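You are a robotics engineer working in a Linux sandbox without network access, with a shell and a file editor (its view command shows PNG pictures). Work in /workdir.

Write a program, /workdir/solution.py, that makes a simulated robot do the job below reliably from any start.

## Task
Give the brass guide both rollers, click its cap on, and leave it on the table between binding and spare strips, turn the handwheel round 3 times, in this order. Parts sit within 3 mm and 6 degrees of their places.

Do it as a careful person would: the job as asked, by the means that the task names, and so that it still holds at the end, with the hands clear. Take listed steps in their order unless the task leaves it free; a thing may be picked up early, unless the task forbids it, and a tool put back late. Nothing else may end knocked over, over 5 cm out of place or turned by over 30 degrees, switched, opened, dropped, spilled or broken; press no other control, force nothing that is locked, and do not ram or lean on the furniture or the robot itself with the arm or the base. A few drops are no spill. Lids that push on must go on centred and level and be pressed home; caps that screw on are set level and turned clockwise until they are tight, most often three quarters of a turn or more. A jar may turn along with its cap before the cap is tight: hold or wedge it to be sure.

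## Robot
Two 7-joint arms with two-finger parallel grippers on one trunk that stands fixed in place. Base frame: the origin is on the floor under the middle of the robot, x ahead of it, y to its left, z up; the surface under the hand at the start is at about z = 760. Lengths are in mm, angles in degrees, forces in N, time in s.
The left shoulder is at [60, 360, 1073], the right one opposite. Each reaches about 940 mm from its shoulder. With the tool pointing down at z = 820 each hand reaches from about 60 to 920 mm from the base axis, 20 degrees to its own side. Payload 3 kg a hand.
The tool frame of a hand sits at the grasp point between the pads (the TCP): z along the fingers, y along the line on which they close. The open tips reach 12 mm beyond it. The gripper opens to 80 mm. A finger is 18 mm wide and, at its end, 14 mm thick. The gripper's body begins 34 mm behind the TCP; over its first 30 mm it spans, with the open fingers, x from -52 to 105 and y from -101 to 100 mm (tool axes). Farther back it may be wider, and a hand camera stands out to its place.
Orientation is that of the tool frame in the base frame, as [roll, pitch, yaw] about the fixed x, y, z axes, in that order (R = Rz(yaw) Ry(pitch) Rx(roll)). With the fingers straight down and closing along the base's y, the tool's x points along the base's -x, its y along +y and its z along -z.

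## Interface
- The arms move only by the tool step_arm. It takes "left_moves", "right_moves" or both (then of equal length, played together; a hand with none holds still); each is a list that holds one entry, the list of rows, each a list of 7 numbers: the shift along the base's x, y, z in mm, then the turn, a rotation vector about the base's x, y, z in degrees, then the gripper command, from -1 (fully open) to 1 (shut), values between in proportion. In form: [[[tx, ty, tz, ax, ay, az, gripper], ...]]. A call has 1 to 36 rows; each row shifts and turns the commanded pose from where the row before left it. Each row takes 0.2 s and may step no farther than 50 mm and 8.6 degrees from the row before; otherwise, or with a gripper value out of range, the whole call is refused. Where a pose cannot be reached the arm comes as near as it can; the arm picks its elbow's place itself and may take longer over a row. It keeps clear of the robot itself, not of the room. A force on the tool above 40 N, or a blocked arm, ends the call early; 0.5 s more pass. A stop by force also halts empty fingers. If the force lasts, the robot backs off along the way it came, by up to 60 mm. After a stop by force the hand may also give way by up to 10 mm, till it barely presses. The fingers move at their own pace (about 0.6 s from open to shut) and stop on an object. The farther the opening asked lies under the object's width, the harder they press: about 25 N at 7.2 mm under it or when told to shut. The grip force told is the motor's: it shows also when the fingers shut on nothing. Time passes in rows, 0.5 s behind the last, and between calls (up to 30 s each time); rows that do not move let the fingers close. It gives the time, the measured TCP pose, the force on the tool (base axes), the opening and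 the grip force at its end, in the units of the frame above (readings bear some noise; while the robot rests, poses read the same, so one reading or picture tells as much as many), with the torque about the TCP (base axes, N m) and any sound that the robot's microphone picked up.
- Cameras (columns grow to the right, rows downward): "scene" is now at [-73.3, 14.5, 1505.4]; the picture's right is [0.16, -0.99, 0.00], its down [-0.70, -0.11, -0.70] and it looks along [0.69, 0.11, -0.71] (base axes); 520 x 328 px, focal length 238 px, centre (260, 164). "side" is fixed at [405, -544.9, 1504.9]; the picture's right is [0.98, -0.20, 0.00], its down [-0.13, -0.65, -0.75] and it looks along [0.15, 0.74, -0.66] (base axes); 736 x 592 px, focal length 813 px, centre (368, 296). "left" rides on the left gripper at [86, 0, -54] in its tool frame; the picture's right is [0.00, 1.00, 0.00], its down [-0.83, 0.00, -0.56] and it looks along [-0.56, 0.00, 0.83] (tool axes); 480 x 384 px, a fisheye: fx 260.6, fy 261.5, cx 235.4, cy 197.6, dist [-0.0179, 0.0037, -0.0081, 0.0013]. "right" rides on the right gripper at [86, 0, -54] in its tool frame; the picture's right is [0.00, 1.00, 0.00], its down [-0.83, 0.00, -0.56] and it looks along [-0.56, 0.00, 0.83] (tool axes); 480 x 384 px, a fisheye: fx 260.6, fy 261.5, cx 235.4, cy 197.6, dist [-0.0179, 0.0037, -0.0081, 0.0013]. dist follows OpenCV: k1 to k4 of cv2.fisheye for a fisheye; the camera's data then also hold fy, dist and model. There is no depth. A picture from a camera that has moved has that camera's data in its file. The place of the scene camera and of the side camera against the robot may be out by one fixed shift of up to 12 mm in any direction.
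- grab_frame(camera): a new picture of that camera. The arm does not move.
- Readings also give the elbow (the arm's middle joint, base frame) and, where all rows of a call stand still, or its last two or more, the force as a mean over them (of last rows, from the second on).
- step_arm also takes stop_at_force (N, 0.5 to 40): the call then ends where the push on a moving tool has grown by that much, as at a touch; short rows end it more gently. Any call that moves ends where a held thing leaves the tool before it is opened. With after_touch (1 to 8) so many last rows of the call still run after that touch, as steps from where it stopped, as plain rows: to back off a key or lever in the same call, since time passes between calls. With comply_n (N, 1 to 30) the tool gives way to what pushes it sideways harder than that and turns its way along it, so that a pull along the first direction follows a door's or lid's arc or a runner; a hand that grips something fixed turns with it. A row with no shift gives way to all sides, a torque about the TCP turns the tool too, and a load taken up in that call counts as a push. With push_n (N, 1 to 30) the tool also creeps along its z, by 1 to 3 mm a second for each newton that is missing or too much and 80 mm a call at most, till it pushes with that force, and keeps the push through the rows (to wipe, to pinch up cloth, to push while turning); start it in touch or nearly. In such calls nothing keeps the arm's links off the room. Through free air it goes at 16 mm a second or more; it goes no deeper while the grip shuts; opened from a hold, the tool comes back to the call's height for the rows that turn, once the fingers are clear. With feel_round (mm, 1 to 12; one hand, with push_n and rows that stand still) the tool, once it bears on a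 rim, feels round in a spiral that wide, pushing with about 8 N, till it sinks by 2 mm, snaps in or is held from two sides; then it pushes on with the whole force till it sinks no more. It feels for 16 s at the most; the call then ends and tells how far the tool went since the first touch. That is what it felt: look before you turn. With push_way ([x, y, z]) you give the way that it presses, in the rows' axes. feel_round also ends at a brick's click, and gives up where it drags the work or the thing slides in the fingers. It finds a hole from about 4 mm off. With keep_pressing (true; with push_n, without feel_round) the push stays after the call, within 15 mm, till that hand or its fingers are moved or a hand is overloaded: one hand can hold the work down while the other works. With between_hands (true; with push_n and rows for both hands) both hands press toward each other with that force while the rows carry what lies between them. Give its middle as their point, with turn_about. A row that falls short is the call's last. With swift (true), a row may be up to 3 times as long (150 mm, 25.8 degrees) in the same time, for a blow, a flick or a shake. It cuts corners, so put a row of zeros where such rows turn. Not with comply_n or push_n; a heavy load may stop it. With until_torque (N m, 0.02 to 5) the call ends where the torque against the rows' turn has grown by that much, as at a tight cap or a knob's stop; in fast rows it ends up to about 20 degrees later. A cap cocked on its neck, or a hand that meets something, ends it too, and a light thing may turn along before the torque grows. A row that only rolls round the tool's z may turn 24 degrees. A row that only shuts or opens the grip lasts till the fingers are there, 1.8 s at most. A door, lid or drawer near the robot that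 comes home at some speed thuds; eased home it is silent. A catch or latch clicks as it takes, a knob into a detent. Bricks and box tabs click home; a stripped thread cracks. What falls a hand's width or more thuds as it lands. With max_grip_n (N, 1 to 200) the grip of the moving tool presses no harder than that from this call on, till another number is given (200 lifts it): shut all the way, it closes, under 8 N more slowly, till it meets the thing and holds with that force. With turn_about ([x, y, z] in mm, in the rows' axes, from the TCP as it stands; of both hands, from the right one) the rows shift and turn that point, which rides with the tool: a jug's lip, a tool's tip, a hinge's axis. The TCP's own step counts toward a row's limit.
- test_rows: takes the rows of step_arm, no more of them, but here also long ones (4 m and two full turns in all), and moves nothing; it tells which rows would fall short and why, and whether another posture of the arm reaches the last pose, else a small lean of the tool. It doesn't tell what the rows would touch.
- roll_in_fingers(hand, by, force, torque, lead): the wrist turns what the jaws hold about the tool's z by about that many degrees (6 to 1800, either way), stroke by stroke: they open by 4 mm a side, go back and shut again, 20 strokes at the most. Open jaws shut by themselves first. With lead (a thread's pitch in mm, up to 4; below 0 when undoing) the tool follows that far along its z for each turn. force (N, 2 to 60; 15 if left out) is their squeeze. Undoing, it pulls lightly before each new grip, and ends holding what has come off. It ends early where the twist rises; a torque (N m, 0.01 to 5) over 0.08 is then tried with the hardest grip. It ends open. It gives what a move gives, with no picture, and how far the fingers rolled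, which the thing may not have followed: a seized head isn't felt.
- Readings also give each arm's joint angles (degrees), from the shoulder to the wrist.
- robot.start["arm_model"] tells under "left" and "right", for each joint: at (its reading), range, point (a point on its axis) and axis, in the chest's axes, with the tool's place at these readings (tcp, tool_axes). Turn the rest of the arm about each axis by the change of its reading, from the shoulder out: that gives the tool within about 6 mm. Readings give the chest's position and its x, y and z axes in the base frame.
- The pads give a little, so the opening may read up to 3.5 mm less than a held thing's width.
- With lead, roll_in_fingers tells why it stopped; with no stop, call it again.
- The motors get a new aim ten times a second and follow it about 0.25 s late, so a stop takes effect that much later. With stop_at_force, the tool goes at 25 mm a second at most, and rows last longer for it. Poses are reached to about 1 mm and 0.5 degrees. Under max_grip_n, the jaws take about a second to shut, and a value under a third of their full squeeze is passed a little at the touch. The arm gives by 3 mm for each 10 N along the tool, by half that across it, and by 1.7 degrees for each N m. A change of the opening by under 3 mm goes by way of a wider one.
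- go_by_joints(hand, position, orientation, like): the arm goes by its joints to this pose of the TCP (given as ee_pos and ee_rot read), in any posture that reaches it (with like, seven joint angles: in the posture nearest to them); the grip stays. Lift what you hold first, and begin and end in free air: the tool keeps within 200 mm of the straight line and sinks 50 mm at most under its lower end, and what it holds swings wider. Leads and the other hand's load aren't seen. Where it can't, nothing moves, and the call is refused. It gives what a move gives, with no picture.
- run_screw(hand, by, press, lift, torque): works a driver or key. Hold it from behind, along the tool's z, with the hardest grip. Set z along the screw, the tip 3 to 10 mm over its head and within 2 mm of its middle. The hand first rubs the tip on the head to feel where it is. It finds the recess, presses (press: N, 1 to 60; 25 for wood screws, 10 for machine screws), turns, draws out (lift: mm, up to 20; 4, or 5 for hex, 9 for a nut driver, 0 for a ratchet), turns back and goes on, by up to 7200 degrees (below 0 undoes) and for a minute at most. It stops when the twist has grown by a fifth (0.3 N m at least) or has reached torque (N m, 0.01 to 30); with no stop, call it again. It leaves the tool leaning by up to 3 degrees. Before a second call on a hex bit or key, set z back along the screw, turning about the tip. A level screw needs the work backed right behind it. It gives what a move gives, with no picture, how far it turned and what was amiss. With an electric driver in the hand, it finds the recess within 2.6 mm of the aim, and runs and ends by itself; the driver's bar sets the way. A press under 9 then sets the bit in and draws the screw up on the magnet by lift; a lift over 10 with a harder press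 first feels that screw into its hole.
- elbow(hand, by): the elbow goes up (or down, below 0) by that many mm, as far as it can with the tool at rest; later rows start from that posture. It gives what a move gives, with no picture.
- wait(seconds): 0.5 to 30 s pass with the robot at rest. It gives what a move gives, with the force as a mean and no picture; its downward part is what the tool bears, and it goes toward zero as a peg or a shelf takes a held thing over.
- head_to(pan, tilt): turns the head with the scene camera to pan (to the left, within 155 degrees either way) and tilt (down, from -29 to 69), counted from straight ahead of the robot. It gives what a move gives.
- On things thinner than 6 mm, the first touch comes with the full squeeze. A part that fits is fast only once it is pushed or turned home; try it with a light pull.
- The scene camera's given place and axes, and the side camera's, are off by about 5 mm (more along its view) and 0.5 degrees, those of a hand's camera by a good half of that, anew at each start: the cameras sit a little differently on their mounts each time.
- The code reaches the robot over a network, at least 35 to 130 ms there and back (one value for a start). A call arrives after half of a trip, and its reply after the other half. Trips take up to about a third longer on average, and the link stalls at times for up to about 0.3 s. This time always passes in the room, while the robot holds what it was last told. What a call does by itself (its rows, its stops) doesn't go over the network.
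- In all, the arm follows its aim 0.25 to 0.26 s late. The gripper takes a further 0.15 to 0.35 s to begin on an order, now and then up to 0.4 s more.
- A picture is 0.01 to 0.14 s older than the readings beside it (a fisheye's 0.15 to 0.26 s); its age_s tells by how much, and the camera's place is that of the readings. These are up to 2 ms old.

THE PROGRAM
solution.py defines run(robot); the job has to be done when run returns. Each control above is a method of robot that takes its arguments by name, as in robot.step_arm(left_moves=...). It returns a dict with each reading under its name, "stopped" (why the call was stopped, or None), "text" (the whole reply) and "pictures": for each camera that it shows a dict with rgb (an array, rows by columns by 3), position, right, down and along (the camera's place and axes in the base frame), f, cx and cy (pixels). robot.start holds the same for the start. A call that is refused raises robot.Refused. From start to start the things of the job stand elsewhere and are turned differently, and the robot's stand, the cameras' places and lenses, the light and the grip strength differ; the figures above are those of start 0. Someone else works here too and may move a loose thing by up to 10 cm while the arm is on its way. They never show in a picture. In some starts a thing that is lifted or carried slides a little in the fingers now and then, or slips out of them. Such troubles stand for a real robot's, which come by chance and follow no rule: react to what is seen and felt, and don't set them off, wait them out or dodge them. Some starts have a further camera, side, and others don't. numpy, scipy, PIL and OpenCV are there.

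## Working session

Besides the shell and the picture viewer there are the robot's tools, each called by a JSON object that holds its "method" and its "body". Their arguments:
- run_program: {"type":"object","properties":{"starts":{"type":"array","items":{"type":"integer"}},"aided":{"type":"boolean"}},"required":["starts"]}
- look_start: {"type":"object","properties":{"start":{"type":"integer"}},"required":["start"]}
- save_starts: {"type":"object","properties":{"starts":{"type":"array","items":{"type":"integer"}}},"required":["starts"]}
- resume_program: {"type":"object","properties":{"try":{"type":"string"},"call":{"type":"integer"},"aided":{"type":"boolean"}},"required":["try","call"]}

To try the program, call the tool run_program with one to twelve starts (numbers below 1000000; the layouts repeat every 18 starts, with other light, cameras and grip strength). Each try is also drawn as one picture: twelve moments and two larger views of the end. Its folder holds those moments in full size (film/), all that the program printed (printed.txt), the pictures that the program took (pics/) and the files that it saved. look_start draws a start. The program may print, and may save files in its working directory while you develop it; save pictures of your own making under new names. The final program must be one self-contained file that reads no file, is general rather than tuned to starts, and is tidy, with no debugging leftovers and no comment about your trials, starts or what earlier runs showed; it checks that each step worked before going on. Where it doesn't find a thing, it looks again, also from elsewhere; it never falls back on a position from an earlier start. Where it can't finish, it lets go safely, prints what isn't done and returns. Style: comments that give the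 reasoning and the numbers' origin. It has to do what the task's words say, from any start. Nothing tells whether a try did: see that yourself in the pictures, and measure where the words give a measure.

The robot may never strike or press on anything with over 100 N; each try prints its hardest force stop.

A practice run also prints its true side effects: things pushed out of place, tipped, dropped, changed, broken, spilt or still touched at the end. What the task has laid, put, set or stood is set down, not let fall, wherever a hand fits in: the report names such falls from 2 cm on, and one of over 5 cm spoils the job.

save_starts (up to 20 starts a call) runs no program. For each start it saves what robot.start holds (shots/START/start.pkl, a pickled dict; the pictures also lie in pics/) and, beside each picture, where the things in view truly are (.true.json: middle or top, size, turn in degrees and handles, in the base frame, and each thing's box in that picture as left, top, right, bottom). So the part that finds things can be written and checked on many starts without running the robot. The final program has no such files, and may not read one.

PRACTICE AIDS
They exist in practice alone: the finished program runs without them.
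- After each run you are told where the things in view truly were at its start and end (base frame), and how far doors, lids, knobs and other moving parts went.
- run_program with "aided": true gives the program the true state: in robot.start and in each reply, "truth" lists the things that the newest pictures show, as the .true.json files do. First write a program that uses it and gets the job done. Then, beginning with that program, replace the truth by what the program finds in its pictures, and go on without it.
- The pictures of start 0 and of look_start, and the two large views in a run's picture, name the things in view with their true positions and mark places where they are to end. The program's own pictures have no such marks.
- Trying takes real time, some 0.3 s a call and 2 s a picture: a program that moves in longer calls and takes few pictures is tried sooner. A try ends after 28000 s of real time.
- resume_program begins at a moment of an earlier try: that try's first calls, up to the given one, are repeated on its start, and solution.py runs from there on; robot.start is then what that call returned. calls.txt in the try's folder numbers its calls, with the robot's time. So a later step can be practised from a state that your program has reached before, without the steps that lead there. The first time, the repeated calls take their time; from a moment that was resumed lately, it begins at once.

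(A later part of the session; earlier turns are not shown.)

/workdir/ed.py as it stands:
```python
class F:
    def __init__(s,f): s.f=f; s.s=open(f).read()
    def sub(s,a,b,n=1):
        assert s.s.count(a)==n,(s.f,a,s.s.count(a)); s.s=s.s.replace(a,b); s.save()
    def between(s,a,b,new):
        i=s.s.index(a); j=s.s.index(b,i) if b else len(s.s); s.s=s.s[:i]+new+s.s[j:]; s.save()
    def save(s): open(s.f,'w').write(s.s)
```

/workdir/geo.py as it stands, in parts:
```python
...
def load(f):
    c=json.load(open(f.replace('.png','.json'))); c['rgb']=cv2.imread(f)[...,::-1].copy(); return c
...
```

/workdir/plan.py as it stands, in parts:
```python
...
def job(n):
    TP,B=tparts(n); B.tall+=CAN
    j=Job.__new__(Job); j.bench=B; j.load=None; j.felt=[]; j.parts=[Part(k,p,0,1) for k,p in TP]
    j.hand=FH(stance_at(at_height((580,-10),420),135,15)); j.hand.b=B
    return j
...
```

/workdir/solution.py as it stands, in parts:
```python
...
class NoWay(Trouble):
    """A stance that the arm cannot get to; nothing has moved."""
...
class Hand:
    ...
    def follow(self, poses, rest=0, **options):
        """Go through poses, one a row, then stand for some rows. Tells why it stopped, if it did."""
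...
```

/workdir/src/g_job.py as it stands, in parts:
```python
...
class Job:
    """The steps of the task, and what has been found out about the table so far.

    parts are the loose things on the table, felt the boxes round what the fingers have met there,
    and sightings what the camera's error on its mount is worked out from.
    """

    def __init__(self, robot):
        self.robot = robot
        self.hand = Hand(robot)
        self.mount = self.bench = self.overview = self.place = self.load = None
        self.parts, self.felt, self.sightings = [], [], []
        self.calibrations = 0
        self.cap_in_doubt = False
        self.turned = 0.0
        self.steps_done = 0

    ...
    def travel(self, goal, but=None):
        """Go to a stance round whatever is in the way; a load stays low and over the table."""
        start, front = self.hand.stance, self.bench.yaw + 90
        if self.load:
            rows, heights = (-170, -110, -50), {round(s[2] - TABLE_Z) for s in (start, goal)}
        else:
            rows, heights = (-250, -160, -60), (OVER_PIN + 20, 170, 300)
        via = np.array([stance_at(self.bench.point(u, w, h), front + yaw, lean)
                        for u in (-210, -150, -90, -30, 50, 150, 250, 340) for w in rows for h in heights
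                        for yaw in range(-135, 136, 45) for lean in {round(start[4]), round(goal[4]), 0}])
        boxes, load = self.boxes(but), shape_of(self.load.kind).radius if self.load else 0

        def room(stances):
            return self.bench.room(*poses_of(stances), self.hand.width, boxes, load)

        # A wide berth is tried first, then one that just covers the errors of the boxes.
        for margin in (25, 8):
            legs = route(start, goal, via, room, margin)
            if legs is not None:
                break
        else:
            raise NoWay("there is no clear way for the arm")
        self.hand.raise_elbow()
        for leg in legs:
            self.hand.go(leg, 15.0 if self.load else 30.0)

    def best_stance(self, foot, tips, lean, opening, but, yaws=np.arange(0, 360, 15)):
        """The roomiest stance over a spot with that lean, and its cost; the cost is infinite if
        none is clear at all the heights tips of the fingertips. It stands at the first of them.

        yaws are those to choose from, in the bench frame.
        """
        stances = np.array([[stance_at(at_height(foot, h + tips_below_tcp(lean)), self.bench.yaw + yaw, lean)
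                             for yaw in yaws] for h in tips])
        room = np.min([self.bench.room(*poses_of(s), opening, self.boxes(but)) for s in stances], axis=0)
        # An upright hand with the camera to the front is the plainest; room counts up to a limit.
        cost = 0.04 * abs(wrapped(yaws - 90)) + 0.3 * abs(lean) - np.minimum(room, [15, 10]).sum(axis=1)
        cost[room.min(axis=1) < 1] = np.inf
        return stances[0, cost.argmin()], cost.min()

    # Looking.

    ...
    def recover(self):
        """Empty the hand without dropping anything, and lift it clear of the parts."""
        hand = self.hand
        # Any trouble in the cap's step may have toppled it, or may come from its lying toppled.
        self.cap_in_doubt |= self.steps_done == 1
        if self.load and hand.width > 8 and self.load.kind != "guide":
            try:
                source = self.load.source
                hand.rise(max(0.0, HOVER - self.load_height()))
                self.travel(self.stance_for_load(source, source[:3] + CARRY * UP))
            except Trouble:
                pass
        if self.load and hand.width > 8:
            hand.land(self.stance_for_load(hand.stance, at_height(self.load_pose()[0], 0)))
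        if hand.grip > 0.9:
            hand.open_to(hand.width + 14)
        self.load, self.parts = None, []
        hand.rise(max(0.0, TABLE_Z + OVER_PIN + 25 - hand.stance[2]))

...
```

```bash
cd /workdir; cat > /tmp/e5.py <<'EOF'
import sys; sys.path.insert(0,'/workdir')
from ed import F
g=F('src/g_job.py')
g.sub('''    parts are the loose things on the table, felt the boxes round what the fingers have met there,
    and sightings what the camera's error on its mount is worked out from.
''','''    parts are the loose things on the table, felt the boxes round what the fingers have met there,
    cut_off the stances to which no way was found, and sightings what the camera's error on its
    mount is worked out from.
''')
g.sub("self.parts, self.felt, self.sightings = [], [], []","self.parts, self.felt, self.cut_off, self.sightings = [], [], [], []")
g.sub('''        else:
            raise NoWay("there is no clear way for the arm")
''','''        else:
            self.cut_off.append(goal)
            raise NoWay("there is no clear way for the arm")
''')
g.sub('''        cost[room.min(axis=1) < 1] = np.inf
''','''        cost[room.min(axis=1) < 1] = np.inf
        for stance in self.cut_off:
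            cost[np.all(abs(stances[0] - stance) < [10, 10, 15, 8, 3], axis=1)] = np.inf
''')
g.sub('''        if self.load and hand.width > 8 and self.load.kind != "guide":
''','''        if self.load:
            hand.follow([], rest=3)     # fingers that have lost their load take 0.6 s to shut
        if self.load and hand.width > 8 and self.load.kind != "guide":
''')
p=F('plan.py'); p.sub("j.felt=[];","j.felt=[]; j.cut_off=[];")
EOF
python3 /tmp/e5.py; awk 'length>110{print FILENAME": "FNR": "length}' src/*.py; cat src/*.py dev.py > solution.py; python3 -c "import ast;ast.parse(open('solution.py').read())"; mkdir -p old/src_v6; cp src/*.py old/src_v6/
```

```text
(no output)
```

{"method": "run_program", "body": {"starts": [132,133,134,135,136,137]}}

```text
start 132: the program ran to its end; ended at 486 s after 254 calls; force stops 0; side effects: none; picture: runs/026_start132/film.png
truly, at the start (base frame, mm): table between binding and spare strips top [891.0, 297.0, 760.0], turned -135.0 degrees; brass guide middle [615.0, 50.0, 777.0], turned -113.0 degrees; guide roller middle [570.0, -4.0, 765.0], turned -135.0 degrees; guide roller middle [523.0, -60.0, 765.0], turned -158.0 degrees; guide cap middle [629.0, -141.0, 768.0], turned -129.0 degrees; handwheel middle [734.0, -51.0, 962.0], turned to 0.0 degrees (shut 0.0, open 360.0); speed dial middle [745.0, 17.0, 1037.0], turned to 0.0 degrees (shut -90.0, open 90.0); bobbin winder latch middle [788.0, -34.0, 1020.0], turned to -35.0 degrees (shut -35.0, open 10.0); counter reset button middle [775.0, 40.0, 1025.0], slid to -0.0 (shut 0.0, open 3.0); stitch button middle [793.0, 58.0, 1025.0], slid to -0.0 (shut 0.0, open 3.0); oil can middle [587.0, -290.0, 853.0], turned -35.0 degrees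; stitch length dial middle [748.0, 51.0, 928.0], turned to -15.0 degrees (shut -105.0, open 105.0); bobbin winder spindle middle [807.0, -8.0, 1014.0], turned to 0.0 degrees (shut 0.0, open 360.0); marker cap middle [458.0, -207.0, 768.0], turned 169.0 degrees; marker pen middle [466.0, -157.0, 769.0], turned 169.0 degrees; red thread cone middle [795.0, -322.0, 890.0], turned -135.0 degrees
truly, at the end (base frame, mm): table between binding and spare strips top [891.0, 297.0, 760.0], turned -135.0 degrees; brass guide middle [893.0, 298.0, 777.0], turned -94.0 degrees; guide roller middle [893.0, 299.0, 769.0], turned -86.0 degrees; guide roller middle [893.0, 298.0, 780.0], turned -144.0 degrees; guide cap middle [893.0, 298.0, 795.0], turned -114.0 degrees; handwheel middle [734.0, -51.0, 962.0], turned to 1094.5 degrees (shut 0.0, open 360.0); speed dial middle [745.0, 17.0, 1037.0], turned to 0.0 degrees (shut -90.0, open 90.0); stitch length dial middle [748.0, 51.0, 928.0], turned to -15.0 degrees (shut -105.0, open 105.0); stitch button middle [793.0, 58.0, 1025.0], slid to -0.0 (shut 0.0, open 3.0); bobbin winder latch middle [788.0, -34.0, 1020.0], turned to -35.0 degrees (shut -35.0, open 10.0); bobbin winder spindle middle [807.0, -8.0, 1014.0], turned to 0.0 degrees (shut 0.0, open 360.0); reverse lever middle [744.0, 52.0, 868.0], turned to -0.0 degrees (shut 0.0, open 25.0); white tailor's chalk middle [635.0, -24.0, 763.0], turned -115.0 degrees; marker pen middle [466.0, -157.0, 769.0], turned 169.0 degrees; power switch middle [521.0, 23.0, 682.0], turned to 40.0 degrees (shut -40.0, open 40.0); white bobbin middle [720.0, -126.0, 768.0], turned -135.0 degrees
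truly, parts that move: handwheel turns from 0 (shut) to 360 (open) degrees: 0 at the start, 0 to 1094.5 on the way, 1094.5 at the end; speed dial turns from -90 (shut) to 90 (open) degrees: 0 at the start, 0 to 0 on the way, 0 at the end; bobbin winder latch turns from -35 (shut) to 10 (open) degrees: -35 at the start, -35 to -35 on the way, -35 at the end; counter reset button slides from 0 (shut) to 3 (open) mm: -0 at the start, -0 to -0 on the way, -0 at the end; stitch button slides from 0 (shut) to 3 (open) mm: -0 at the start, -0 to -0 on the way, -0 at the end; stitch length dial turns from -105 (shut) to 105 (open) degrees: -15 at the start, -15 to -15 on the way, -15 at the end; bobbin winder spindle turns from 0 (shut) to 360 (open) degrees: 0 at the start, 0 to 0 on the way, 0 at the end; reverse lever turns from 0 (shut) to 25 (open) degrees: -0 at the start, -0 to -0 on the way, -0 at the end
Done.

start 133: the program ran to its end; ended at 465 s after 256 calls; force stops 0; side effects: none; picture: runs/026_start133/film.png
truly, at the start (base frame, mm): table between binding and spare strips top [891.0, 439.0, 760.0], turned -135.0 degrees; brass guide middle [696.0, 267.0, 777.0], turned -112.0 degrees; guide roller middle [589.0, 170.0, 765.0], turned -135.0 degrees; guide roller middle [509.0, 80.0, 765.0], turned -124.0 degrees; guide cap middle [564.0, 128.0, 768.0], turned -165.0 degrees; handwheel middle [734.0, 90.0, 962.0], turned to 0.0 degrees (shut 0.0, open 360.0); red thread cone middle [796.0, -180.0, 890.0], turned -135.0 degrees; bobbin winder latch middle [788.0, 107.0, 1020.0], turned to -35.0 degrees (shut -35.0, open 10.0); speed dial middle [745.0, 159.0, 1037.0], turned to 0.0 degrees (shut -90.0, open 90.0); bobbin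 winder spindle middle [807.0, 134.0, 1014.0], turned to 0.0 degrees (shut 0.0, open 360.0); oil can middle [587.0, -148.0, 853.0], turned -35.0 degrees; counter reset button middle [775.0, 181.0, 1025.0], slid to -0.0 (shut 0.0, open 3.0); stitch button middle [793.0, 200.0, 1025.0], slid to -0.0 (shut 0.0, open 3.0); red bobbin middle [724.0, -37.0, 768.0], turned -135.0 degrees; empty bobbin middle [694.0, -15.0, 768.0], turned -135.0 degrees; bobbin tray middle [707.0, -28.0, 768.0], turned -129.0 degrees
truly, at the end (base frame, mm): table between binding and spare strips top [891.0, 439.0, 760.0], turned -135.0 degrees; brass guide middle [892.0, 439.0, 777.0], turned -96.0 degrees; guide roller middle [892.0, 439.0, 769.0], turned -89.0 degrees; guide roller middle [892.0, 438.0, 780.0], turned -79.0 degrees; guide cap middle [892.0, 439.0, 795.0], turned -148.0 degrees; handwheel middle [734.0, 90.0, 962.0], turned to 1088.3 degrees (shut 0.0, open 360.0); speed dial middle [745.0, 159.0, 1037.0], turned to 0.0 degrees (shut -90.0, open 90.0); stitch length dial middle [748.0, 192.0, 928.0], turned to -15.0 degrees (shut -105.0, open 105.0); stitch button middle [793.0, 200.0, 1025.0], slid to -0.0 (shut 0.0, open 3.0); bobbin winder latch middle [788.0, 107.0, 1020.0], turned to -35.0 degrees (shut -35.0, open 10.0); bobbin winder spindle middle [807.0, 134.0, 1014.0], turned to 0.0 degrees (shut 0.0, open 360.0); reverse lever middle [744.0, 193.0, 868.0], turned to -0.0 degrees (shut 0.0, open 25.0); white tailor's chalk middle [635.0, 118.0, 763.0], turned -115.0 degrees; needle lamp switch middle [871.0, 236.0, 1015.0], turned to -40.0 degrees (shut -40.0, open 40.0); marker pen middle [466.0, -16.0, 769.0], turned 169.0 degrees; white bobbin middle [720.0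, 16.0, 768.0], turned -135.0 degrees
truly, parts that move: handwheel turns from 0 (shut) to 360 (open) degrees: 0 at the start, 0 to 1088.3 on the way, 1088.3 at the end; bobbin winder latch turns from -35 (shut) to 10 (open) degrees: -35 at the start, -35 to -35 on the way, -35 at the end; speed dial turns from -90 (shut) to 90 (open) degrees: 0 at the start, 0 to 0 on the way, 0 at the end; bobbin winder spindle turns from 0 (shut) to 360 (open) degrees: 0 at the start, 0 to 0 on the way, 0 at the end; counter reset button slides from 0 (shut) to 3 (open) mm: -0 at the start, -0 to -0 on the way, -0 at the end; stitch button slides from 0 (shut) to 3 (open) mm: -0 at the start, -0 to -0 on the way, -0 at the end; stitch length dial turns from -105 (shut) to 105 (open) degrees: -15 at the start, -15 to -15 on the way, -15 at the end; reverse lever turns from 0 (shut) to 25 (open) degrees: -0 at the start, -0 to -0 on the way, -0 at the end
Done.

start 134: the program ran to its end; ended at 457 s after 253 calls; force stops 0; side effects: none; picture: runs/026_start134/film.png
truly, at the start (base frame, mm): table between binding and spare strips top [856.0, 333.0, 760.0], turned -135.0 degrees; brass guide middle [651.0, 142.0, 777.0], turned 32.0 degrees; guide roller middle [525.0, 46.0, 765.0], turned -132.0 degrees; guide roller middle [489.0, -5.0, 765.0], turned -127.0 degrees; guide cap middle [573.0, -95.0, 768.0], turned -101.0 degrees; handwheel middle [698.0, -16.0, 962.0], turned to 0.0 degrees (shut 0.0, open 360.0); speed dial middle [710.0, 53.0, 1037.0], turned to 0.0 degrees (shut -90.0, open 90.0); oil can middle [551.0, -254.0, 853.0], turned -35.0 degrees; counter reset button middle [740.0, 75.0, 1025.0], slid to -0.0 (shut 0.0, open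 3.0); red thread cone middle [760.0, -286.0, 890.0], turned -135.0 degrees; stitch button middle [758.0, 93.0, 1025.0], slid to -0.0 (shut 0.0, open 3.0); stitch length dial middle [713.0, 86.0, 928.0], turned to -15.0 degrees (shut -105.0, open 105.0); empty bobbin middle [659.0, -121.0, 768.0], turned -135.0 degrees; marker cap middle [423.0, -172.0, 768.0], turned 169.0 degrees; marker pen middle [430.0, -122.0, 769.0], turned 169.0 degrees; bobbin tray middle [672.0, -134.0, 768.0], turned -129.0 degrees
truly, at the end (base frame, mm): table between binding and spare strips top [856.0, 333.0, 760.0], turned -135.0 degrees; brass guide middle [856.0, 332.0, 777.0], turned 33.0 degrees; guide roller middle [856.0, 332.0, 769.0], turned -102.0 degrees; guide roller middle [855.0, 332.0, 780.0], turned -82.0 degrees; guide cap middle [856.0, 332.0, 795.0], turned -103.0 degrees; handwheel middle [698.0, -16.0, 962.0], turned to 1092.0 degrees (shut 0.0, open 360.0); speed dial middle [710.0, 53.0, 1037.0], turned to 0.0 degrees (shut -90.0, open 90.0); counter reset button middle [740.0, 75.0, 1025.0], slid to -0.0 (shut 0.0, open 3.0); stitch length dial middle [713.0, 86.0, 928.0], turned to -15.0 degrees (shut -105.0, open 105.0); stitch button middle [758.0, 93.0, 1025.0], slid to -0.0 (shut 0.0, open 3.0); bobbin winder latch middle [752.0, 1.0, 1020.0], turned to -35.0 degrees (shut -35.0, open 10.0); bobbin winder spindle middle [771.0, 28.0, 1014.0], turned to 0.0 degrees (shut 0.0, open 360.0); reverse lever middle [708.0, 87.0, 868.0], turned to -0.0 degrees (shut 0.0, open 25.0); white tailor's chalk middle [600.0, 12.0, 763.0], turned -115.0 degrees; needle lamp switch middle [836.0, 129.0, 1015.0], turned to -40.0 degrees (shut -40.0, open 40.0); marker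 pen middle [430.0, -122.0, 769.0], turned 169.0 degrees
truly, parts that move: handwheel turns from 0 (shut) to 360 (open) degrees: 0 at the start, 0 to 1092 on the way, 1092 at the end; speed dial turns from -90 (shut) to 90 (open) degrees: 0 at the start, 0 to 0 on the way, 0 at the end; counter reset button slides from 0 (shut) to 3 (open) mm: -0 at the start, -0 to -0 on the way, -0 at the end; stitch button slides from 0 (shut) to 3 (open) mm: -0 at the start, -0 to -0 on the way, -0 at the end; stitch length dial turns from -105 (shut) to 105 (open) degrees: -15 at the start, -15 to -15 on the way, -15 at the end; needle lamp switch turns from -40 (shut) to 40 (open) degrees: -40 at the start, -40 to -40 on the way, -40 at the end; reverse lever turns from 0 (shut) to 25 (open) degrees: -0 at the start, -0 to -0 on the way, -0 at the end; upper tension knob turns from -150 (shut) to 150 (open) degrees: 0 at the start, 0 to 0 on the way, 0 at the end
Done.

start 135: the program ran to its end; ended at 475 s after 253 calls; force stops 0; side effects: none; picture: runs/026_start135/film.png
truly, at the start (base frame, mm): table between binding and spare strips top [926.0, 333.0, 760.0], turned -135.0 degrees; brass guide middle [727.0, 133.0, 777.0], turned 174.0 degrees; guide roller middle [605.0, 39.0, 765.0], turned -146.0 degrees; guide roller middle [564.0, -12.0, 765.0], turned -152.0 degrees; guide cap middle [622.0, -54.0, 768.0], turned -138.0 degrees; handwheel middle [769.0, -16.0, 962.0], turned to 0.0 degrees (shut 0.0, open 360.0); speed dial middle [780.0, 53.0, 1037.0], turned to 0.0 degrees (shut -90.0, open 90.0); stitch button middle [829.0, 94.0, 1025.0], slid to -0.0 (shut 0.0, open 3.0); oil can middle [622.0, -254.0, 853.0], turned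 -35.0 degrees; stitch length dial middle [784.0, 86.0, 928.0], turned to -15.0 degrees (shut -105.0, open 105.0); red thread cone middle [831.0, -286.0, 890.0], turned -135.0 degrees; reverse lever middle [779.0, 87.0, 868.0], turned to -0.0 degrees (shut 0.0, open 25.0); needle lamp switch middle [906.0, 130.0, 1015.0], turned to -40.0 degrees (shut -40.0, open 40.0); bobbin winder spindle middle [842.0, 28.0, 1014.0], turned to 0.0 degrees (shut 0.0, open 360.0); bobbin winder latch middle [823.0, 1.0, 1020.0], turned to -35.0 degrees (shut -35.0, open 10.0); marker cap middle [493.0, -172.0, 768.0], turned 169.0 degrees
truly, at the end (base frame, mm): table between binding and spare strips top [926.0, 333.0, 760.0], turned -135.0 degrees; brass guide middle [921.0, 333.0, 777.0], turned -153.0 degrees; guide roller middle [921.0, 333.0, 769.0], turned -83.0 degrees; guide roller middle [921.0, 332.0, 780.0], turned -88.0 degrees; guide cap middle [921.0, 333.0, 795.0], turned -91.0 degrees; handwheel middle [769.0, -16.0, 962.0], turned to 1093.2 degrees (shut 0.0, open 360.0); speed dial middle [780.0, 53.0, 1037.0], turned to 0.0 degrees (shut -90.0, open 90.0); stitch length dial middle [784.0, 86.0, 928.0], turned to -15.0 degrees (shut -105.0, open 105.0); stitch button middle [829.0, 94.0, 1025.0], slid to -0.0 (shut 0.0, open 3.0); bobbin winder latch middle [823.0, 1.0, 1020.0], turned to -35.0 degrees (shut -35.0, open 10.0); bobbin winder spindle middle [842.0, 28.0, 1014.0], turned to 0.0 degrees (shut 0.0, open 360.0); reverse lever middle [779.0, 87.0, 868.0], turned to -0.0 degrees (shut 0.0, open 25.0); white tailor's chalk middle [671.0, 12.0, 763.0], turned -115.0 degrees; marker pen middle [501.0, -122.0, 769.0], turned 169.0 degrees; white bobbin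 middle [755.0, -90.0, 768.0], turned -135.0 degrees; power switch middle [557.0, 59.0, 682.0], turned to 40.0 degrees (shut -40.0, open 40.0)
truly, parts that move: handwheel turns from 0 (shut) to 360 (open) degrees: 0 at the start, 0 to 1093.2 on the way, 1093.2 at the end; speed dial turns from -90 (shut) to 90 (open) degrees: 0 at the start, 0 to 0 on the way, 0 at the end; stitch button slides from 0 (shut) to 3 (open) mm: -0 at the start, -0 to -0 on the way, -0 at the end; stitch length dial turns from -105 (shut) to 105 (open) degrees: -15 at the start, -15 to -15 on the way, -15 at the end; reverse lever turns from 0 (shut) to 25 (open) degrees: -0 at the start, -0 to -0 on the way, -0 at the end; needle lamp switch turns from -40 (shut) to 40 (open) degrees: -40 at the start, -40 to -40 on the way, -40 at the end; bobbin winder spindle turns from 0 (shut) to 360 (open) degrees: 0 at the start, 0 to 0 on the way, 0 at the end; bobbin winder latch turns from -35 (shut) to 10 (open) degrees: -35 at the start, -35 to -35 on the way, -35 at the end
Done.

start 136: the program ran to its end; ended at 495 s after 264 calls; force stops 0; side effects: none; picture: runs/026_start136/film.png
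truly, at the start (base frame, mm): table between binding and spare strips top [820.0, 368.0, 760.0], turned -135.0 degrees; brass guide middle [546.0, 113.0, 777.0], turned -123.0 degrees; guide roller middle [486.0, 70.0, 765.0], turned -97.0 degrees; guide roller middle [443.0, 20.0, 765.0], turned 40.0 degrees; guide cap middle [506.0, -16.0, 768.0], turned -126.0 degrees; handwheel middle [663.0, 20.0, 962.0], turned to 0.0 degrees (shut 0.0, open 360.0); bobbin winder latch middle [717.0, 37.0, 1020.0], turned to -35.0 degrees (shut -35.0, open 10.0); speed dial middle [674.0, 88.0, 1037.0], turned to 0.0 degrees (shut -90.0, open 90.0); bobbin winder spindle middle [736.0, 63.0, 1014.0], turned to 0.0 degrees (shut 0.0, open 360.0); red thread cone middle [725.0, -251.0, 890.0], turned -135.0 degrees; oil can middle [516.0, -219.0, 853.0], turned -35.0 degrees; stitch button middle [723.0, 129.0, 1025.0], slid to -0.0 (shut 0.0, open 3.0); stitch length dial middle [678.0, 121.0, 928.0], turned to -15.0 degrees (shut -105.0, open 105.0); empty bobbin middle [624.0, -86.0, 768.0], turned -135.0 degrees; red bobbin middle [653.0, -107.0, 768.0], turned -135.0 degrees; bobbin tray middle [636.0, -99.0, 768.0], turned -129.0 degrees
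truly, at the end (base frame, mm): table between binding and spare strips top [820.0, 368.0, 760.0], turned -135.0 degrees; brass guide middle [820.0, 371.0, 777.0], turned 179.0 degrees; guide roller middle [820.0, 371.0, 769.0], turned -111.0 degrees; guide roller middle [820.0, 371.0, 780.0], turned -18.0 degrees; guide cap middle [820.0, 371.0, 795.0], turned 177.0 degrees; handwheel middle [663.0, 20.0, 962.0], turned to 1082.5 degrees (shut 0.0, open 360.0); speed dial middle [674.0, 88.0, 1037.0], turned to 0.0 degrees (shut -90.0, open 90.0); stitch length dial middle [678.0, 121.0, 928.0], turned to -15.0 degrees (shut -105.0, open 105.0); stitch button middle [723.0, 129.0, 1025.0], slid to -0.0 (shut 0.0, open 3.0); bobbin winder latch middle [717.0, 37.0, 1020.0], turned to -35.0 degrees (shut -35.0, open 10.0); bobbin winder spindle middle [736.0, 63.0, 1014.0], turned to 0.0 degrees (shut 0.0, open 360.0); reverse lever middle [673.0, 122.0, 868.0], turned to -0.0 degrees (shut 0.0, open 25.0); white tailor's chalk middle [564.0, 47.0, 763.0], turned -115.0 degrees; needle lamp switch middle [800.0, 165.0, 1015.0], turned to -40.0 degrees (shut -40.0, open 40.0); marker pen middle [395.0, -86.0, 769.0], turned 169.0 degrees; white bobbin middle [649.0, -55.0, 768.0], turned -135.0 degrees
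truly, parts that move: handwheel turns from 0 (shut) to 360 (open) degrees: 0 at the start, -1.8 to 1082.5 on the way, 1082.5 at the end; bobbin winder latch turns from -35 (shut) to 10 (open) degrees: -35 at the start, -35 to -35 on the way, -35 at the end; speed dial turns from -90 (shut) to 90 (open) degrees: 0 at the start, 0 to 0 on the way, 0 at the end; bobbin winder spindle turns from 0 (shut) to 360 (open) degrees: 0 at the start, 0 to 0 on the way, 0 at the end; stitch button slides from 0 (shut) to 3 (open) mm: -0 at the start, -0 to -0 on the way, -0 at the end; stitch length dial turns from -105 (shut) to 105 (open) degrees: -15 at the start, -15 to -15 on the way, -15 at the end; needle lamp switch turns from -40 (shut) to 40 (open) degrees: -40 at the start, -40 to -40 on the way, -40 at the end; reverse lever turns from 0 (shut) to 25 (open) degrees: -0 at the start, -0 to -0 on the way, -0 at the end
Done.

start 137: the program ran to its end; ended at 490 s after 270 calls; force stops 0; side effects: none; picture: runs/026_start137/film.png
truly, at the start (base frame, mm): table between binding and spare strips top [856.0, 333.0, 760.0], turned -135.0 degrees; brass guide middle [671.0, 139.0, 777.0], turned -39.0 degrees; guide roller middle [581.0, -83.0, 765.0], turned -132.0 degrees; guide roller middle [493.0, -49.0, 765.0], turned -136.0 degrees; guide cap middle [519.0, 8.0, 768.0], turned -126.0 degrees; handwheel middle [698.0, -16.0, 962.0], turned to 0.0 degrees (shut 0.0, open 360.0); speed dial middle [710.0, 53.0, 1037.0], turned to 0.0 degrees (shut -90.0, open 90.0); counter reset button middle [740.0, 75.0, 1025.0], slid to -0.0 (shut 0.0, open 3.0); bobbin winder latch middle [752.0, 1.0, 1020.0], turned to -35.0 degrees (shut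 -35.0, open 10.0); stitch length dial middle [713.0, 86.0, 928.0], turned to -15.0 degrees (shut -105.0, open 105.0); needle lamp switch middle [836.0, 129.0, 1015.0], turned to -40.0 degrees (shut -40.0, open 40.0); bobbin winder spindle middle [771.0, 28.0, 1014.0], turned to 0.0 degrees (shut 0.0, open 360.0); reverse lever middle [708.0, 87.0, 868.0], turned to -0.0 degrees (shut 0.0, open 25.0); red thread cone middle [760.0, -286.0, 890.0], turned -135.0 degrees; upper tension knob middle [917.0, 285.0, 1010.0], turned to 0.0 degrees (shut -150.0, open 150.0); lower tension knob middle [912.0, 291.0, 905.0], turned to 0.0 degrees (shut -150.0, open 150.0)
truly, at the end (base frame, mm): table between binding and spare strips top [856.0, 333.0, 760.0], turned -135.0 degrees; brass guide middle [856.0, 337.0, 777.0], turned -23.0 degrees; guide roller middle [855.0, 337.0, 769.0], turned 168.0 degrees; guide roller middle [855.0, 336.0, 780.0], turned -92.0 degrees; guide cap middle [856.0, 337.0, 795.0], turned -82.0 degrees; handwheel middle [698.0, -16.0, 962.0], turned to 1093.4 degrees (shut 0.0, open 360.0); speed dial middle [710.0, 53.0, 1037.0], turned to 0.0 degrees (shut -90.0, open 90.0); stitch length dial middle [713.0, 86.0, 928.0], turned to -15.0 degrees (shut -105.0, open 105.0); stitch button middle [758.0, 93.0, 1025.0], slid to -0.0 (shut 0.0, open 3.0); bobbin winder latch middle [752.0, 1.0, 1020.0], turned to -35.0 degrees (shut -35.0, open 10.0); bobbin winder spindle middle [771.0, 28.0, 1014.0], turned to 0.0 degrees (shut 0.0, open 360.0); reverse lever middle [708.0, 87.0, 868.0], turned to -0.0 degrees (shut 0.0, open 25.0); white tailor's chalk middle [600.0, 12.0, 763.0], turned -115.0 degrees; marker pen middle [430.0, -122.0, 769.0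], turned 169.0 degrees; white bobbin middle [684.0, -90.0, 768.0], turned -135.0 degrees; power switch middle [486.0, 59.0, 682.0], turned to 40.0 degrees (shut -40.0, open 40.0)
truly, parts that move: handwheel turns from 0 (shut) to 360 (open) degrees: 0 at the start, -0.2 to 1093.4 on the way, 1093.4 at the end; speed dial turns from -90 (shut) to 90 (open) degrees: 0 at the start, 0 to 0 on the way, 0 at the end; counter reset button slides from 0 (shut) to 3 (open) mm: -0 at the start, -0 to -0 on the way, -0 at the end; bobbin winder latch turns from -35 (shut) to 10 (open) degrees: -35 at the start, -35 to -35 on the way, -35 at the end; stitch length dial turns from -105 (shut) to 105 (open) degrees: -15 at the start, -15 to -15 on the way, -15 at the end; needle lamp switch turns from -40 (shut) to 40 (open) degrees: -40 at the start, -40 to -40 on the way, -40 at the end; bobbin winder spindle turns from 0 (shut) to 360 (open) degrees: 0 at the start, 0 to 0 on the way, 0 at the end; reverse lever turns from 0 (shut) to 25 (open) degrees: -0 at the start, -0 to -0 on the way, -0 at the end
Done.
```

```bash
cd /workdir && ls && wc -l src/*.py && ls runs | tail -5 && diff <(cat src/*.py) <(cat old/src_v6/*.py) && echo same
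```

```text
c1.out
c2.out
chain.py
cover.py
dev.py
e1.py
e2.py
e3.py
e4.py
e5.py
e6.py
e7.py
e8.py
e9.py
ed.py
geo.py
inject.py
inject2.py
inject3.py
kin0.py
m1.py
m2.py
mont.py
moves.py
old
ov.py
pics
plan.out
plan.py
runs
shots
show.py
solution.py
src
start0
summ.py
t1.py
t10.py
t11.py
t12.py
t13.py
t14.py
t15.py
t16.py
t17.py
t18.py
t19.py
t2.py
t20.py
t21.py
t22.py
t3.py
t4.py
t5.py
t6.py
t7.py
t8.py
t9.py
v
vis0.py
w0.py
xlib.py
z.py
  109 src/a_base.py
  180 src/b_arm.py
   72 src/c_view.py
  145 src/d_parts.py
  160 src/e_bench.py
  208 src/f_find.py
  616 src/g_job.py
 1490 total
026_start133
026_start134
026_start135
026_start136
026_start137
same
```

```bash
cd /workdir && cat src/a_base.py src/b_arm.py
```

```text
"""Assemble the roller guide, stand it between binding and spare strips, turn the handwheel.

The left hand does all the work and its camera all the measuring; the right hand keeps out of
the way. Lengths are in mm, angles in degrees, forces in N.

The bench frame (u, w, h) lies on the table top under the middle of the handwheel: u runs along
the machine toward the needle, w toward the back of the table, h up.

A stance is a pose of the hand that closes level, as (x, y, z, yaw, lean): see attitude().
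"""
import heapq
import itertools
from collections import namedtuple

import cv2
import numpy as np
from scipy.ndimage import gaussian_filter1d, map_coordinates, maximum_filter1d
from scipy.optimize import least_squares
from scipy.spatial.transform import Rotation

UP = np.array([0.0, 0.0, 1.0])

# The robot, from its description.
TABLE_Z = 760.0
SHOULDER = np.array([60.0, 360.0, 1073.0])
FULL_OPENING = 80.0
TIP_REACH = 12.0
FINGER_HALF_WIDTH = 9.0
ROWS_PER_CALL = 36


class Trouble(Exception):
    """A step that cannot be done or did not hold."""


class NoWay(Trouble):
    """A stance that the arm cannot get to; nothing has moved."""


def unit(v):
    v = np.asarray(v, float)
    return v / np.linalg.norm(v, axis=-1, keepdims=True)


def dots(a, b):
    return np.sum(a * b, axis=-1)


def across(v, axis):
    """The direction of the part of v that is square to an axis."""
    return unit(v - axis * dots(v, axis)[..., None] + 1e-9)


def turn(vector):
    return Rotation.from_rotvec(vector, degrees=True).as_matrix()


def turn_between(start, end):
    return Rotation.from_matrix(end @ start.T).as_rotvec(degrees=True)


def heading(angle):
    angle = np.radians(angle)
    return np.stack([np.cos(angle), np.sin(angle), 0 * angle], axis=-1)


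def bearing(v):
    return np.degrees(np.arctan2(v[1], v[0]))


def wrapped(angle):
    return (angle + 180) % 360 - 180


def apart(a, b):
    """Distance seen from above."""
    return np.hypot(a[0] - b[0], a[1] - b[1])


def steps(start, end, longest):
    """Even steps from one number to another, without the first."""
    return np.linspace(start, end, max(1, int(np.ceil(abs(end - start) / longest))) + 1)[1:]


def tamed(misses, scale):
    """Misses for a least-squares fit in which those far beyond scale hardly count (Cauchy)."""
    return np.sign(misses) * scale * np.sqrt(np.log1p((misses / scale) ** 2))


def at_height(p, h):
    """The point over or under p that is h above the table."""
    return np.array([p[0], p[1], TABLE_Z + h], float)


def attitude(yaw, lean):
    """Tool axes with the fingers down, closing level, and the camera toward the bearing yaw.

    A positive lean tips the wrist away from the camera's side, which raises the camera.
    """
    out, lean = heading(yaw), np.radians(lean)[..., None]
    x, z = np.cos(lean) * out + np.sin(lean) * UP, np.sin(lean) * out - np.cos(lean) * UP
    return np.stack([x, np.cross(z, x), z], axis=-1)


def tips_below_tcp(lean):
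    lean = np.radians(lean)
    return TIP_REACH * np.cos(lean) + FINGER_HALF_WIDTH * abs(np.sin(lean))


# ------------------------------------------------------------------------------------- the arm

# Balls (x, y, z, radius) in tool axes round the gripper's body, its round middle (52 mm in radius
# from z = -44 on, measured by touch), the last two links and the camera with its stalk (measured
# in pictures). They have 8 mm to spare for the errors of servo and bench frame.
HAND_BALLS = np.array([(0, y, z, 35) for y in (-76, -40, 40, 76) for z in (-60, -85)]
                      + [(*(36 * heading(a)[:2]), -57, 25) for a in (-45, 0, 45, 135, 160, 180, 200, 225)]
                      + [(0, 0, -88, 60), (0, 0, -115, 60), (0, 0, -150, 54), (0, 50, -125, 44),
                         (0, -50, -125, 44), (0, 0, -200, 58), (0, 0, -243, 58), (92, 0, -64, 32)], float)
# The forearm passes the wrist on one side: (sideways, toward the elbow, radius).
FOREARM_BALLS = np.array([(0, 0, 56), (80, 0, 52), (85, 70, 45), (60, 140, 48), (30, 200, 58),
                          (0, 280, 60)], float)
# Links, from arm_model: the forearm's axis is 12.1 degrees off the line from wrist to elbow.
UPPER_ARM, FOREARM, FOREARM_BEND, WRIST_OFFSET, HAND_LENGTH = 326.5, 392.8, 12.1, 88.0, 207.0


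def arm_shape(p, rot, opening):
    """Balls round the left arm for many poses at once, elbow up, and which poses it reaches.

    The six balls of the fingers come first.
    """
    x, z = rot[..., 0], rot[..., 2]
    hub = p - HAND_LENGTH * z
    offset = across(SHOULDER - hub, z)
    # The wrist's offset points along the forearm, which in turn depends on the wrist's place.
    for _ in range(8):
        wrist = hub + WRIST_OFFSET * offset
        span = np.linalg.norm(SHOULDER - wrist, axis=-1, keepdims=True)
        home = (SHOULDER - wrist) / span
        cosine = (span ** 2 + FOREARM ** 2 - UPPER_ARM ** 2) / (2 * span * FOREARM)
        rise = np.arccos(np.clip(cosine, -1, 1)) + np.radians(FOREARM_BEND)
        back = home * np.cos(rise) + across(UP, home) * np.sin(rise)
        offset = unit(offset + across(back, z))
    side = np.cross(offset, z)
    joint_5 = np.degrees(np.arccos(np.clip(dots(across(z, back), across(-UP, back)), -1, 1)))
    joint_6 = np.degrees(np.arccos(-dots(back, z)))
    joint_7 = np.degrees(np.arctan2(dots(x, side), dots(x, offset)))
    # The joints keep 15 to 30 degrees off their limits, and the elbow 17 degrees off straight;
    # the wrist would flip over where joint 6 passes zero.
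    reached = ((span[:, 0] < 711) & (joint_5 < 135) & (joint_6 > 14) & (joint_6 < 160)
               & ((joint_7 < 104) | (joint_7 > 166)))
    fingers = [(0, s * (opening / 2 + 7), z, r) for s in (-1, 1) for z, r in ((3, 12), (-12, 14), (-27, 17))]
    in_tool = np.r_[fingers, HAND_BALLS]
    forearm = wrist[:, None] + FOREARM_BALLS[:, :1] * side[:, None] + FOREARM_BALLS[:, 1:2] * back[:, None]
    centres = np.concatenate([p[:, None] + in_tool[:, :3] @ rot.transpose(0, 2, 1), forearm], axis=1)
    # The arm picks its elbow's place itself, and the straighter the wrist, the more that swings
    # the forearm round the hand.
    swing = 12 / np.sin(np.radians(np.clip(joint_6, 14, 90)))
    radii = np.c_[np.tile(in_tool[:, 3], (len(p), 1)), FOREARM_BALLS[:, 2] + swing[:, None]]
    return centres, radii, reached


def stance_at(p, yaw, lean):
    """A stance with its yaw counted so that straight ways between stances suit joint 7's range."""
    middle = bearing(p - SHOULDER) + 135
    return np.r_[p, middle + wrapped(yaw - middle), lean]


def stances_between(start, end, step):
    """Stances on the straight way, at most step mm and 6 degrees apart, without the first."""
    way = end - start
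    n = int(np.ceil(max(1, np.linalg.norm(way[:3]) / step, np.linalg.norm(way[3:]) / 6)))
    return start + way * np.arange(1, n + 1)[:, None] / n


def poses_of(stances):
    return stances[:, :3], attitude(stances[:, 3], stances[:, 4])


class Hand:
    """The left hand: absolute moves on top of step_arm's relative rows.

    aim is the pose last asked for, and sent is what the rows so far add up to.
    """

    def __init__(self, robot):
        self.robot = robot
        self.grip = -1.0
        self.heard = ""
        self.take(robot.start)
        self.aim = self.sent = self.position, self.rotation

    def take(self, reply):
        self.reply = reply
        self.position = np.array(reply["left_ee_pos"], float)
        self.rotation = Rotation.from_euler("xyz", reply["left_ee_rot"], degrees=True).as_matrix()
        self.width = reply["left_width"]
        self.force = np.array(reply.get("left_mean force", reply["left_force"]), float)
        self.heard += " ".join(line for line in reply["text"].splitlines() if line.startswith("heard"))

    @property
    def stance(self):
        p, (x, y, z) = self.aim[0], self.aim[1].T
        return stance_at(p, bearing(y) + 90, np.degrees(np.arctan2(x[2], -z[2])))

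    def follow(self, poses, rest=0, **options):
        """Go through poses, one a row, then stand for some rows. Tells why it stopped, if it did."""
        poses = list(poses)
        poses += [poses[-1] if poses else self.aim] * rest
        for first in range(0, len(poses), ROWS_PER_CALL):
            rows = []
            for pose in poses[first:first + ROWS_PER_CALL]:
                # The robot takes rows to a tenth, so what is rounded off goes into the next row.
                row = np.zeros(6) if pose is self.aim else np.round(
                    np.r_[pose[0] - self.sent[0], turn_between(self.sent[1], pose[1])], 1)
                self.aim, self.sent = pose, (self.sent[0] + row[:3], turn(row[3:]) @ self.sent[1])
                rows.append([*row.tolist(), self.grip])
            try:
                self.take(self.robot.step_arm(left_moves=[rows], **options))
            except self.robot.Refused as refusal:
                self.aim = self.sent = self.position, self.rotation
                raise Trouble(f"a move was refused ({refusal})") from refusal
            stopped = self.reply["stopped"]
            # The servo errs by 3 mm and half a degree; much more means that rows fell short.
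            if "push_n" not in options and (np.linalg.norm(self.position - self.sent[0]) > 9 or
                                            np.linalg.norm(turn_between(self.rotation, self.sent[1])) > 3):
                stopped = stopped or "the arm fell short"
            if stopped or "push_n" in options:
                self.aim = self.sent = self.position, self.rotation
                return stopped
        return None

    def glide(self, poses, rest=2):
        """Follow poses in free air."""
        stopped = self.follow(poses, rest)
        if stopped:
            raise Trouble(stopped)
        # The servo misses by half a mm at random, and the commanded pose is not told after a
        # stop. Taking over a third of each miss removes what lasts and adds little of the rest.
        p, rot = self.sent
        self.sent = p + (self.position - p) / 3, turn(turn_between(rot, self.rotation) / 3) @ rot

    def raise_elbow(self):
        """The elbow drifts sideways from move to move, but arm_shape counts on its being up."""
        try:
            self.take(self.robot.elbow(hand="left", by=150))
        except self.robot.Refused:
            pass

    def way_to(self, stance, step):
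        return zip(*poses_of(stances_between(self.stance, stance, step)))

    def go(self, stance, step=8.0):
        self.glide(self.way_to(stance, step))

    def rise(self, by):
        self.go(self.stance + [0, 0, by, 0, 0])

    def sink(self, stance, step=1.5, force=3.0):
        """Go on to a stance; True if something was touched first. 3 N is six times the noise."""
        return bool(self.follow(self.way_to(stance, step), stop_at_force=force))

    def land(self, stance):
        """Go down to a stance where a touch is due, or 5 mm beyond it; True if it came.

        The table is hard, so the last 3 mm are crept.
        """
        return self.sink(stance + [0, 0, 3, 0, 0]) or self.sink(stance - [0, 0, 5, 0, 0], step=0.5)

    def press(self, force):
        """Push down; on a rim, feel 2 mm round for the hole first."""
        self.follow([], rest=2, push_n=force, feel_round=2, push_way=[0, 0, -1])

    def open_to(self, width):
        self.grip = 1 - 2 * min(width, FULL_OPENING) / FULL_OPENING
        self.follow([], rest=1, max_grip_n=200)
        self.follow([], rest=2)

    def shut(self, force):
        self.grip = 1.0
        self.follow([], rest=1, max_grip_n=force)
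        self.follow([], rest=3)

    def fingers(self):
        """The corners of each finger, which thickens from 14 mm at its end to 24 at the body."""
        corners = np.array([(x, self.width / 2 + y, z) for x in (-FINGER_HALF_WIDTH, FINGER_HALF_WIDTH)
                            for y, z in ((0, TIP_REACH), (14, TIP_REACH), (0, -34), (24, -34))])
        return [self.position + corners * [1, side, 1] @ self.rotation.T for side in (-1, 1)]
```

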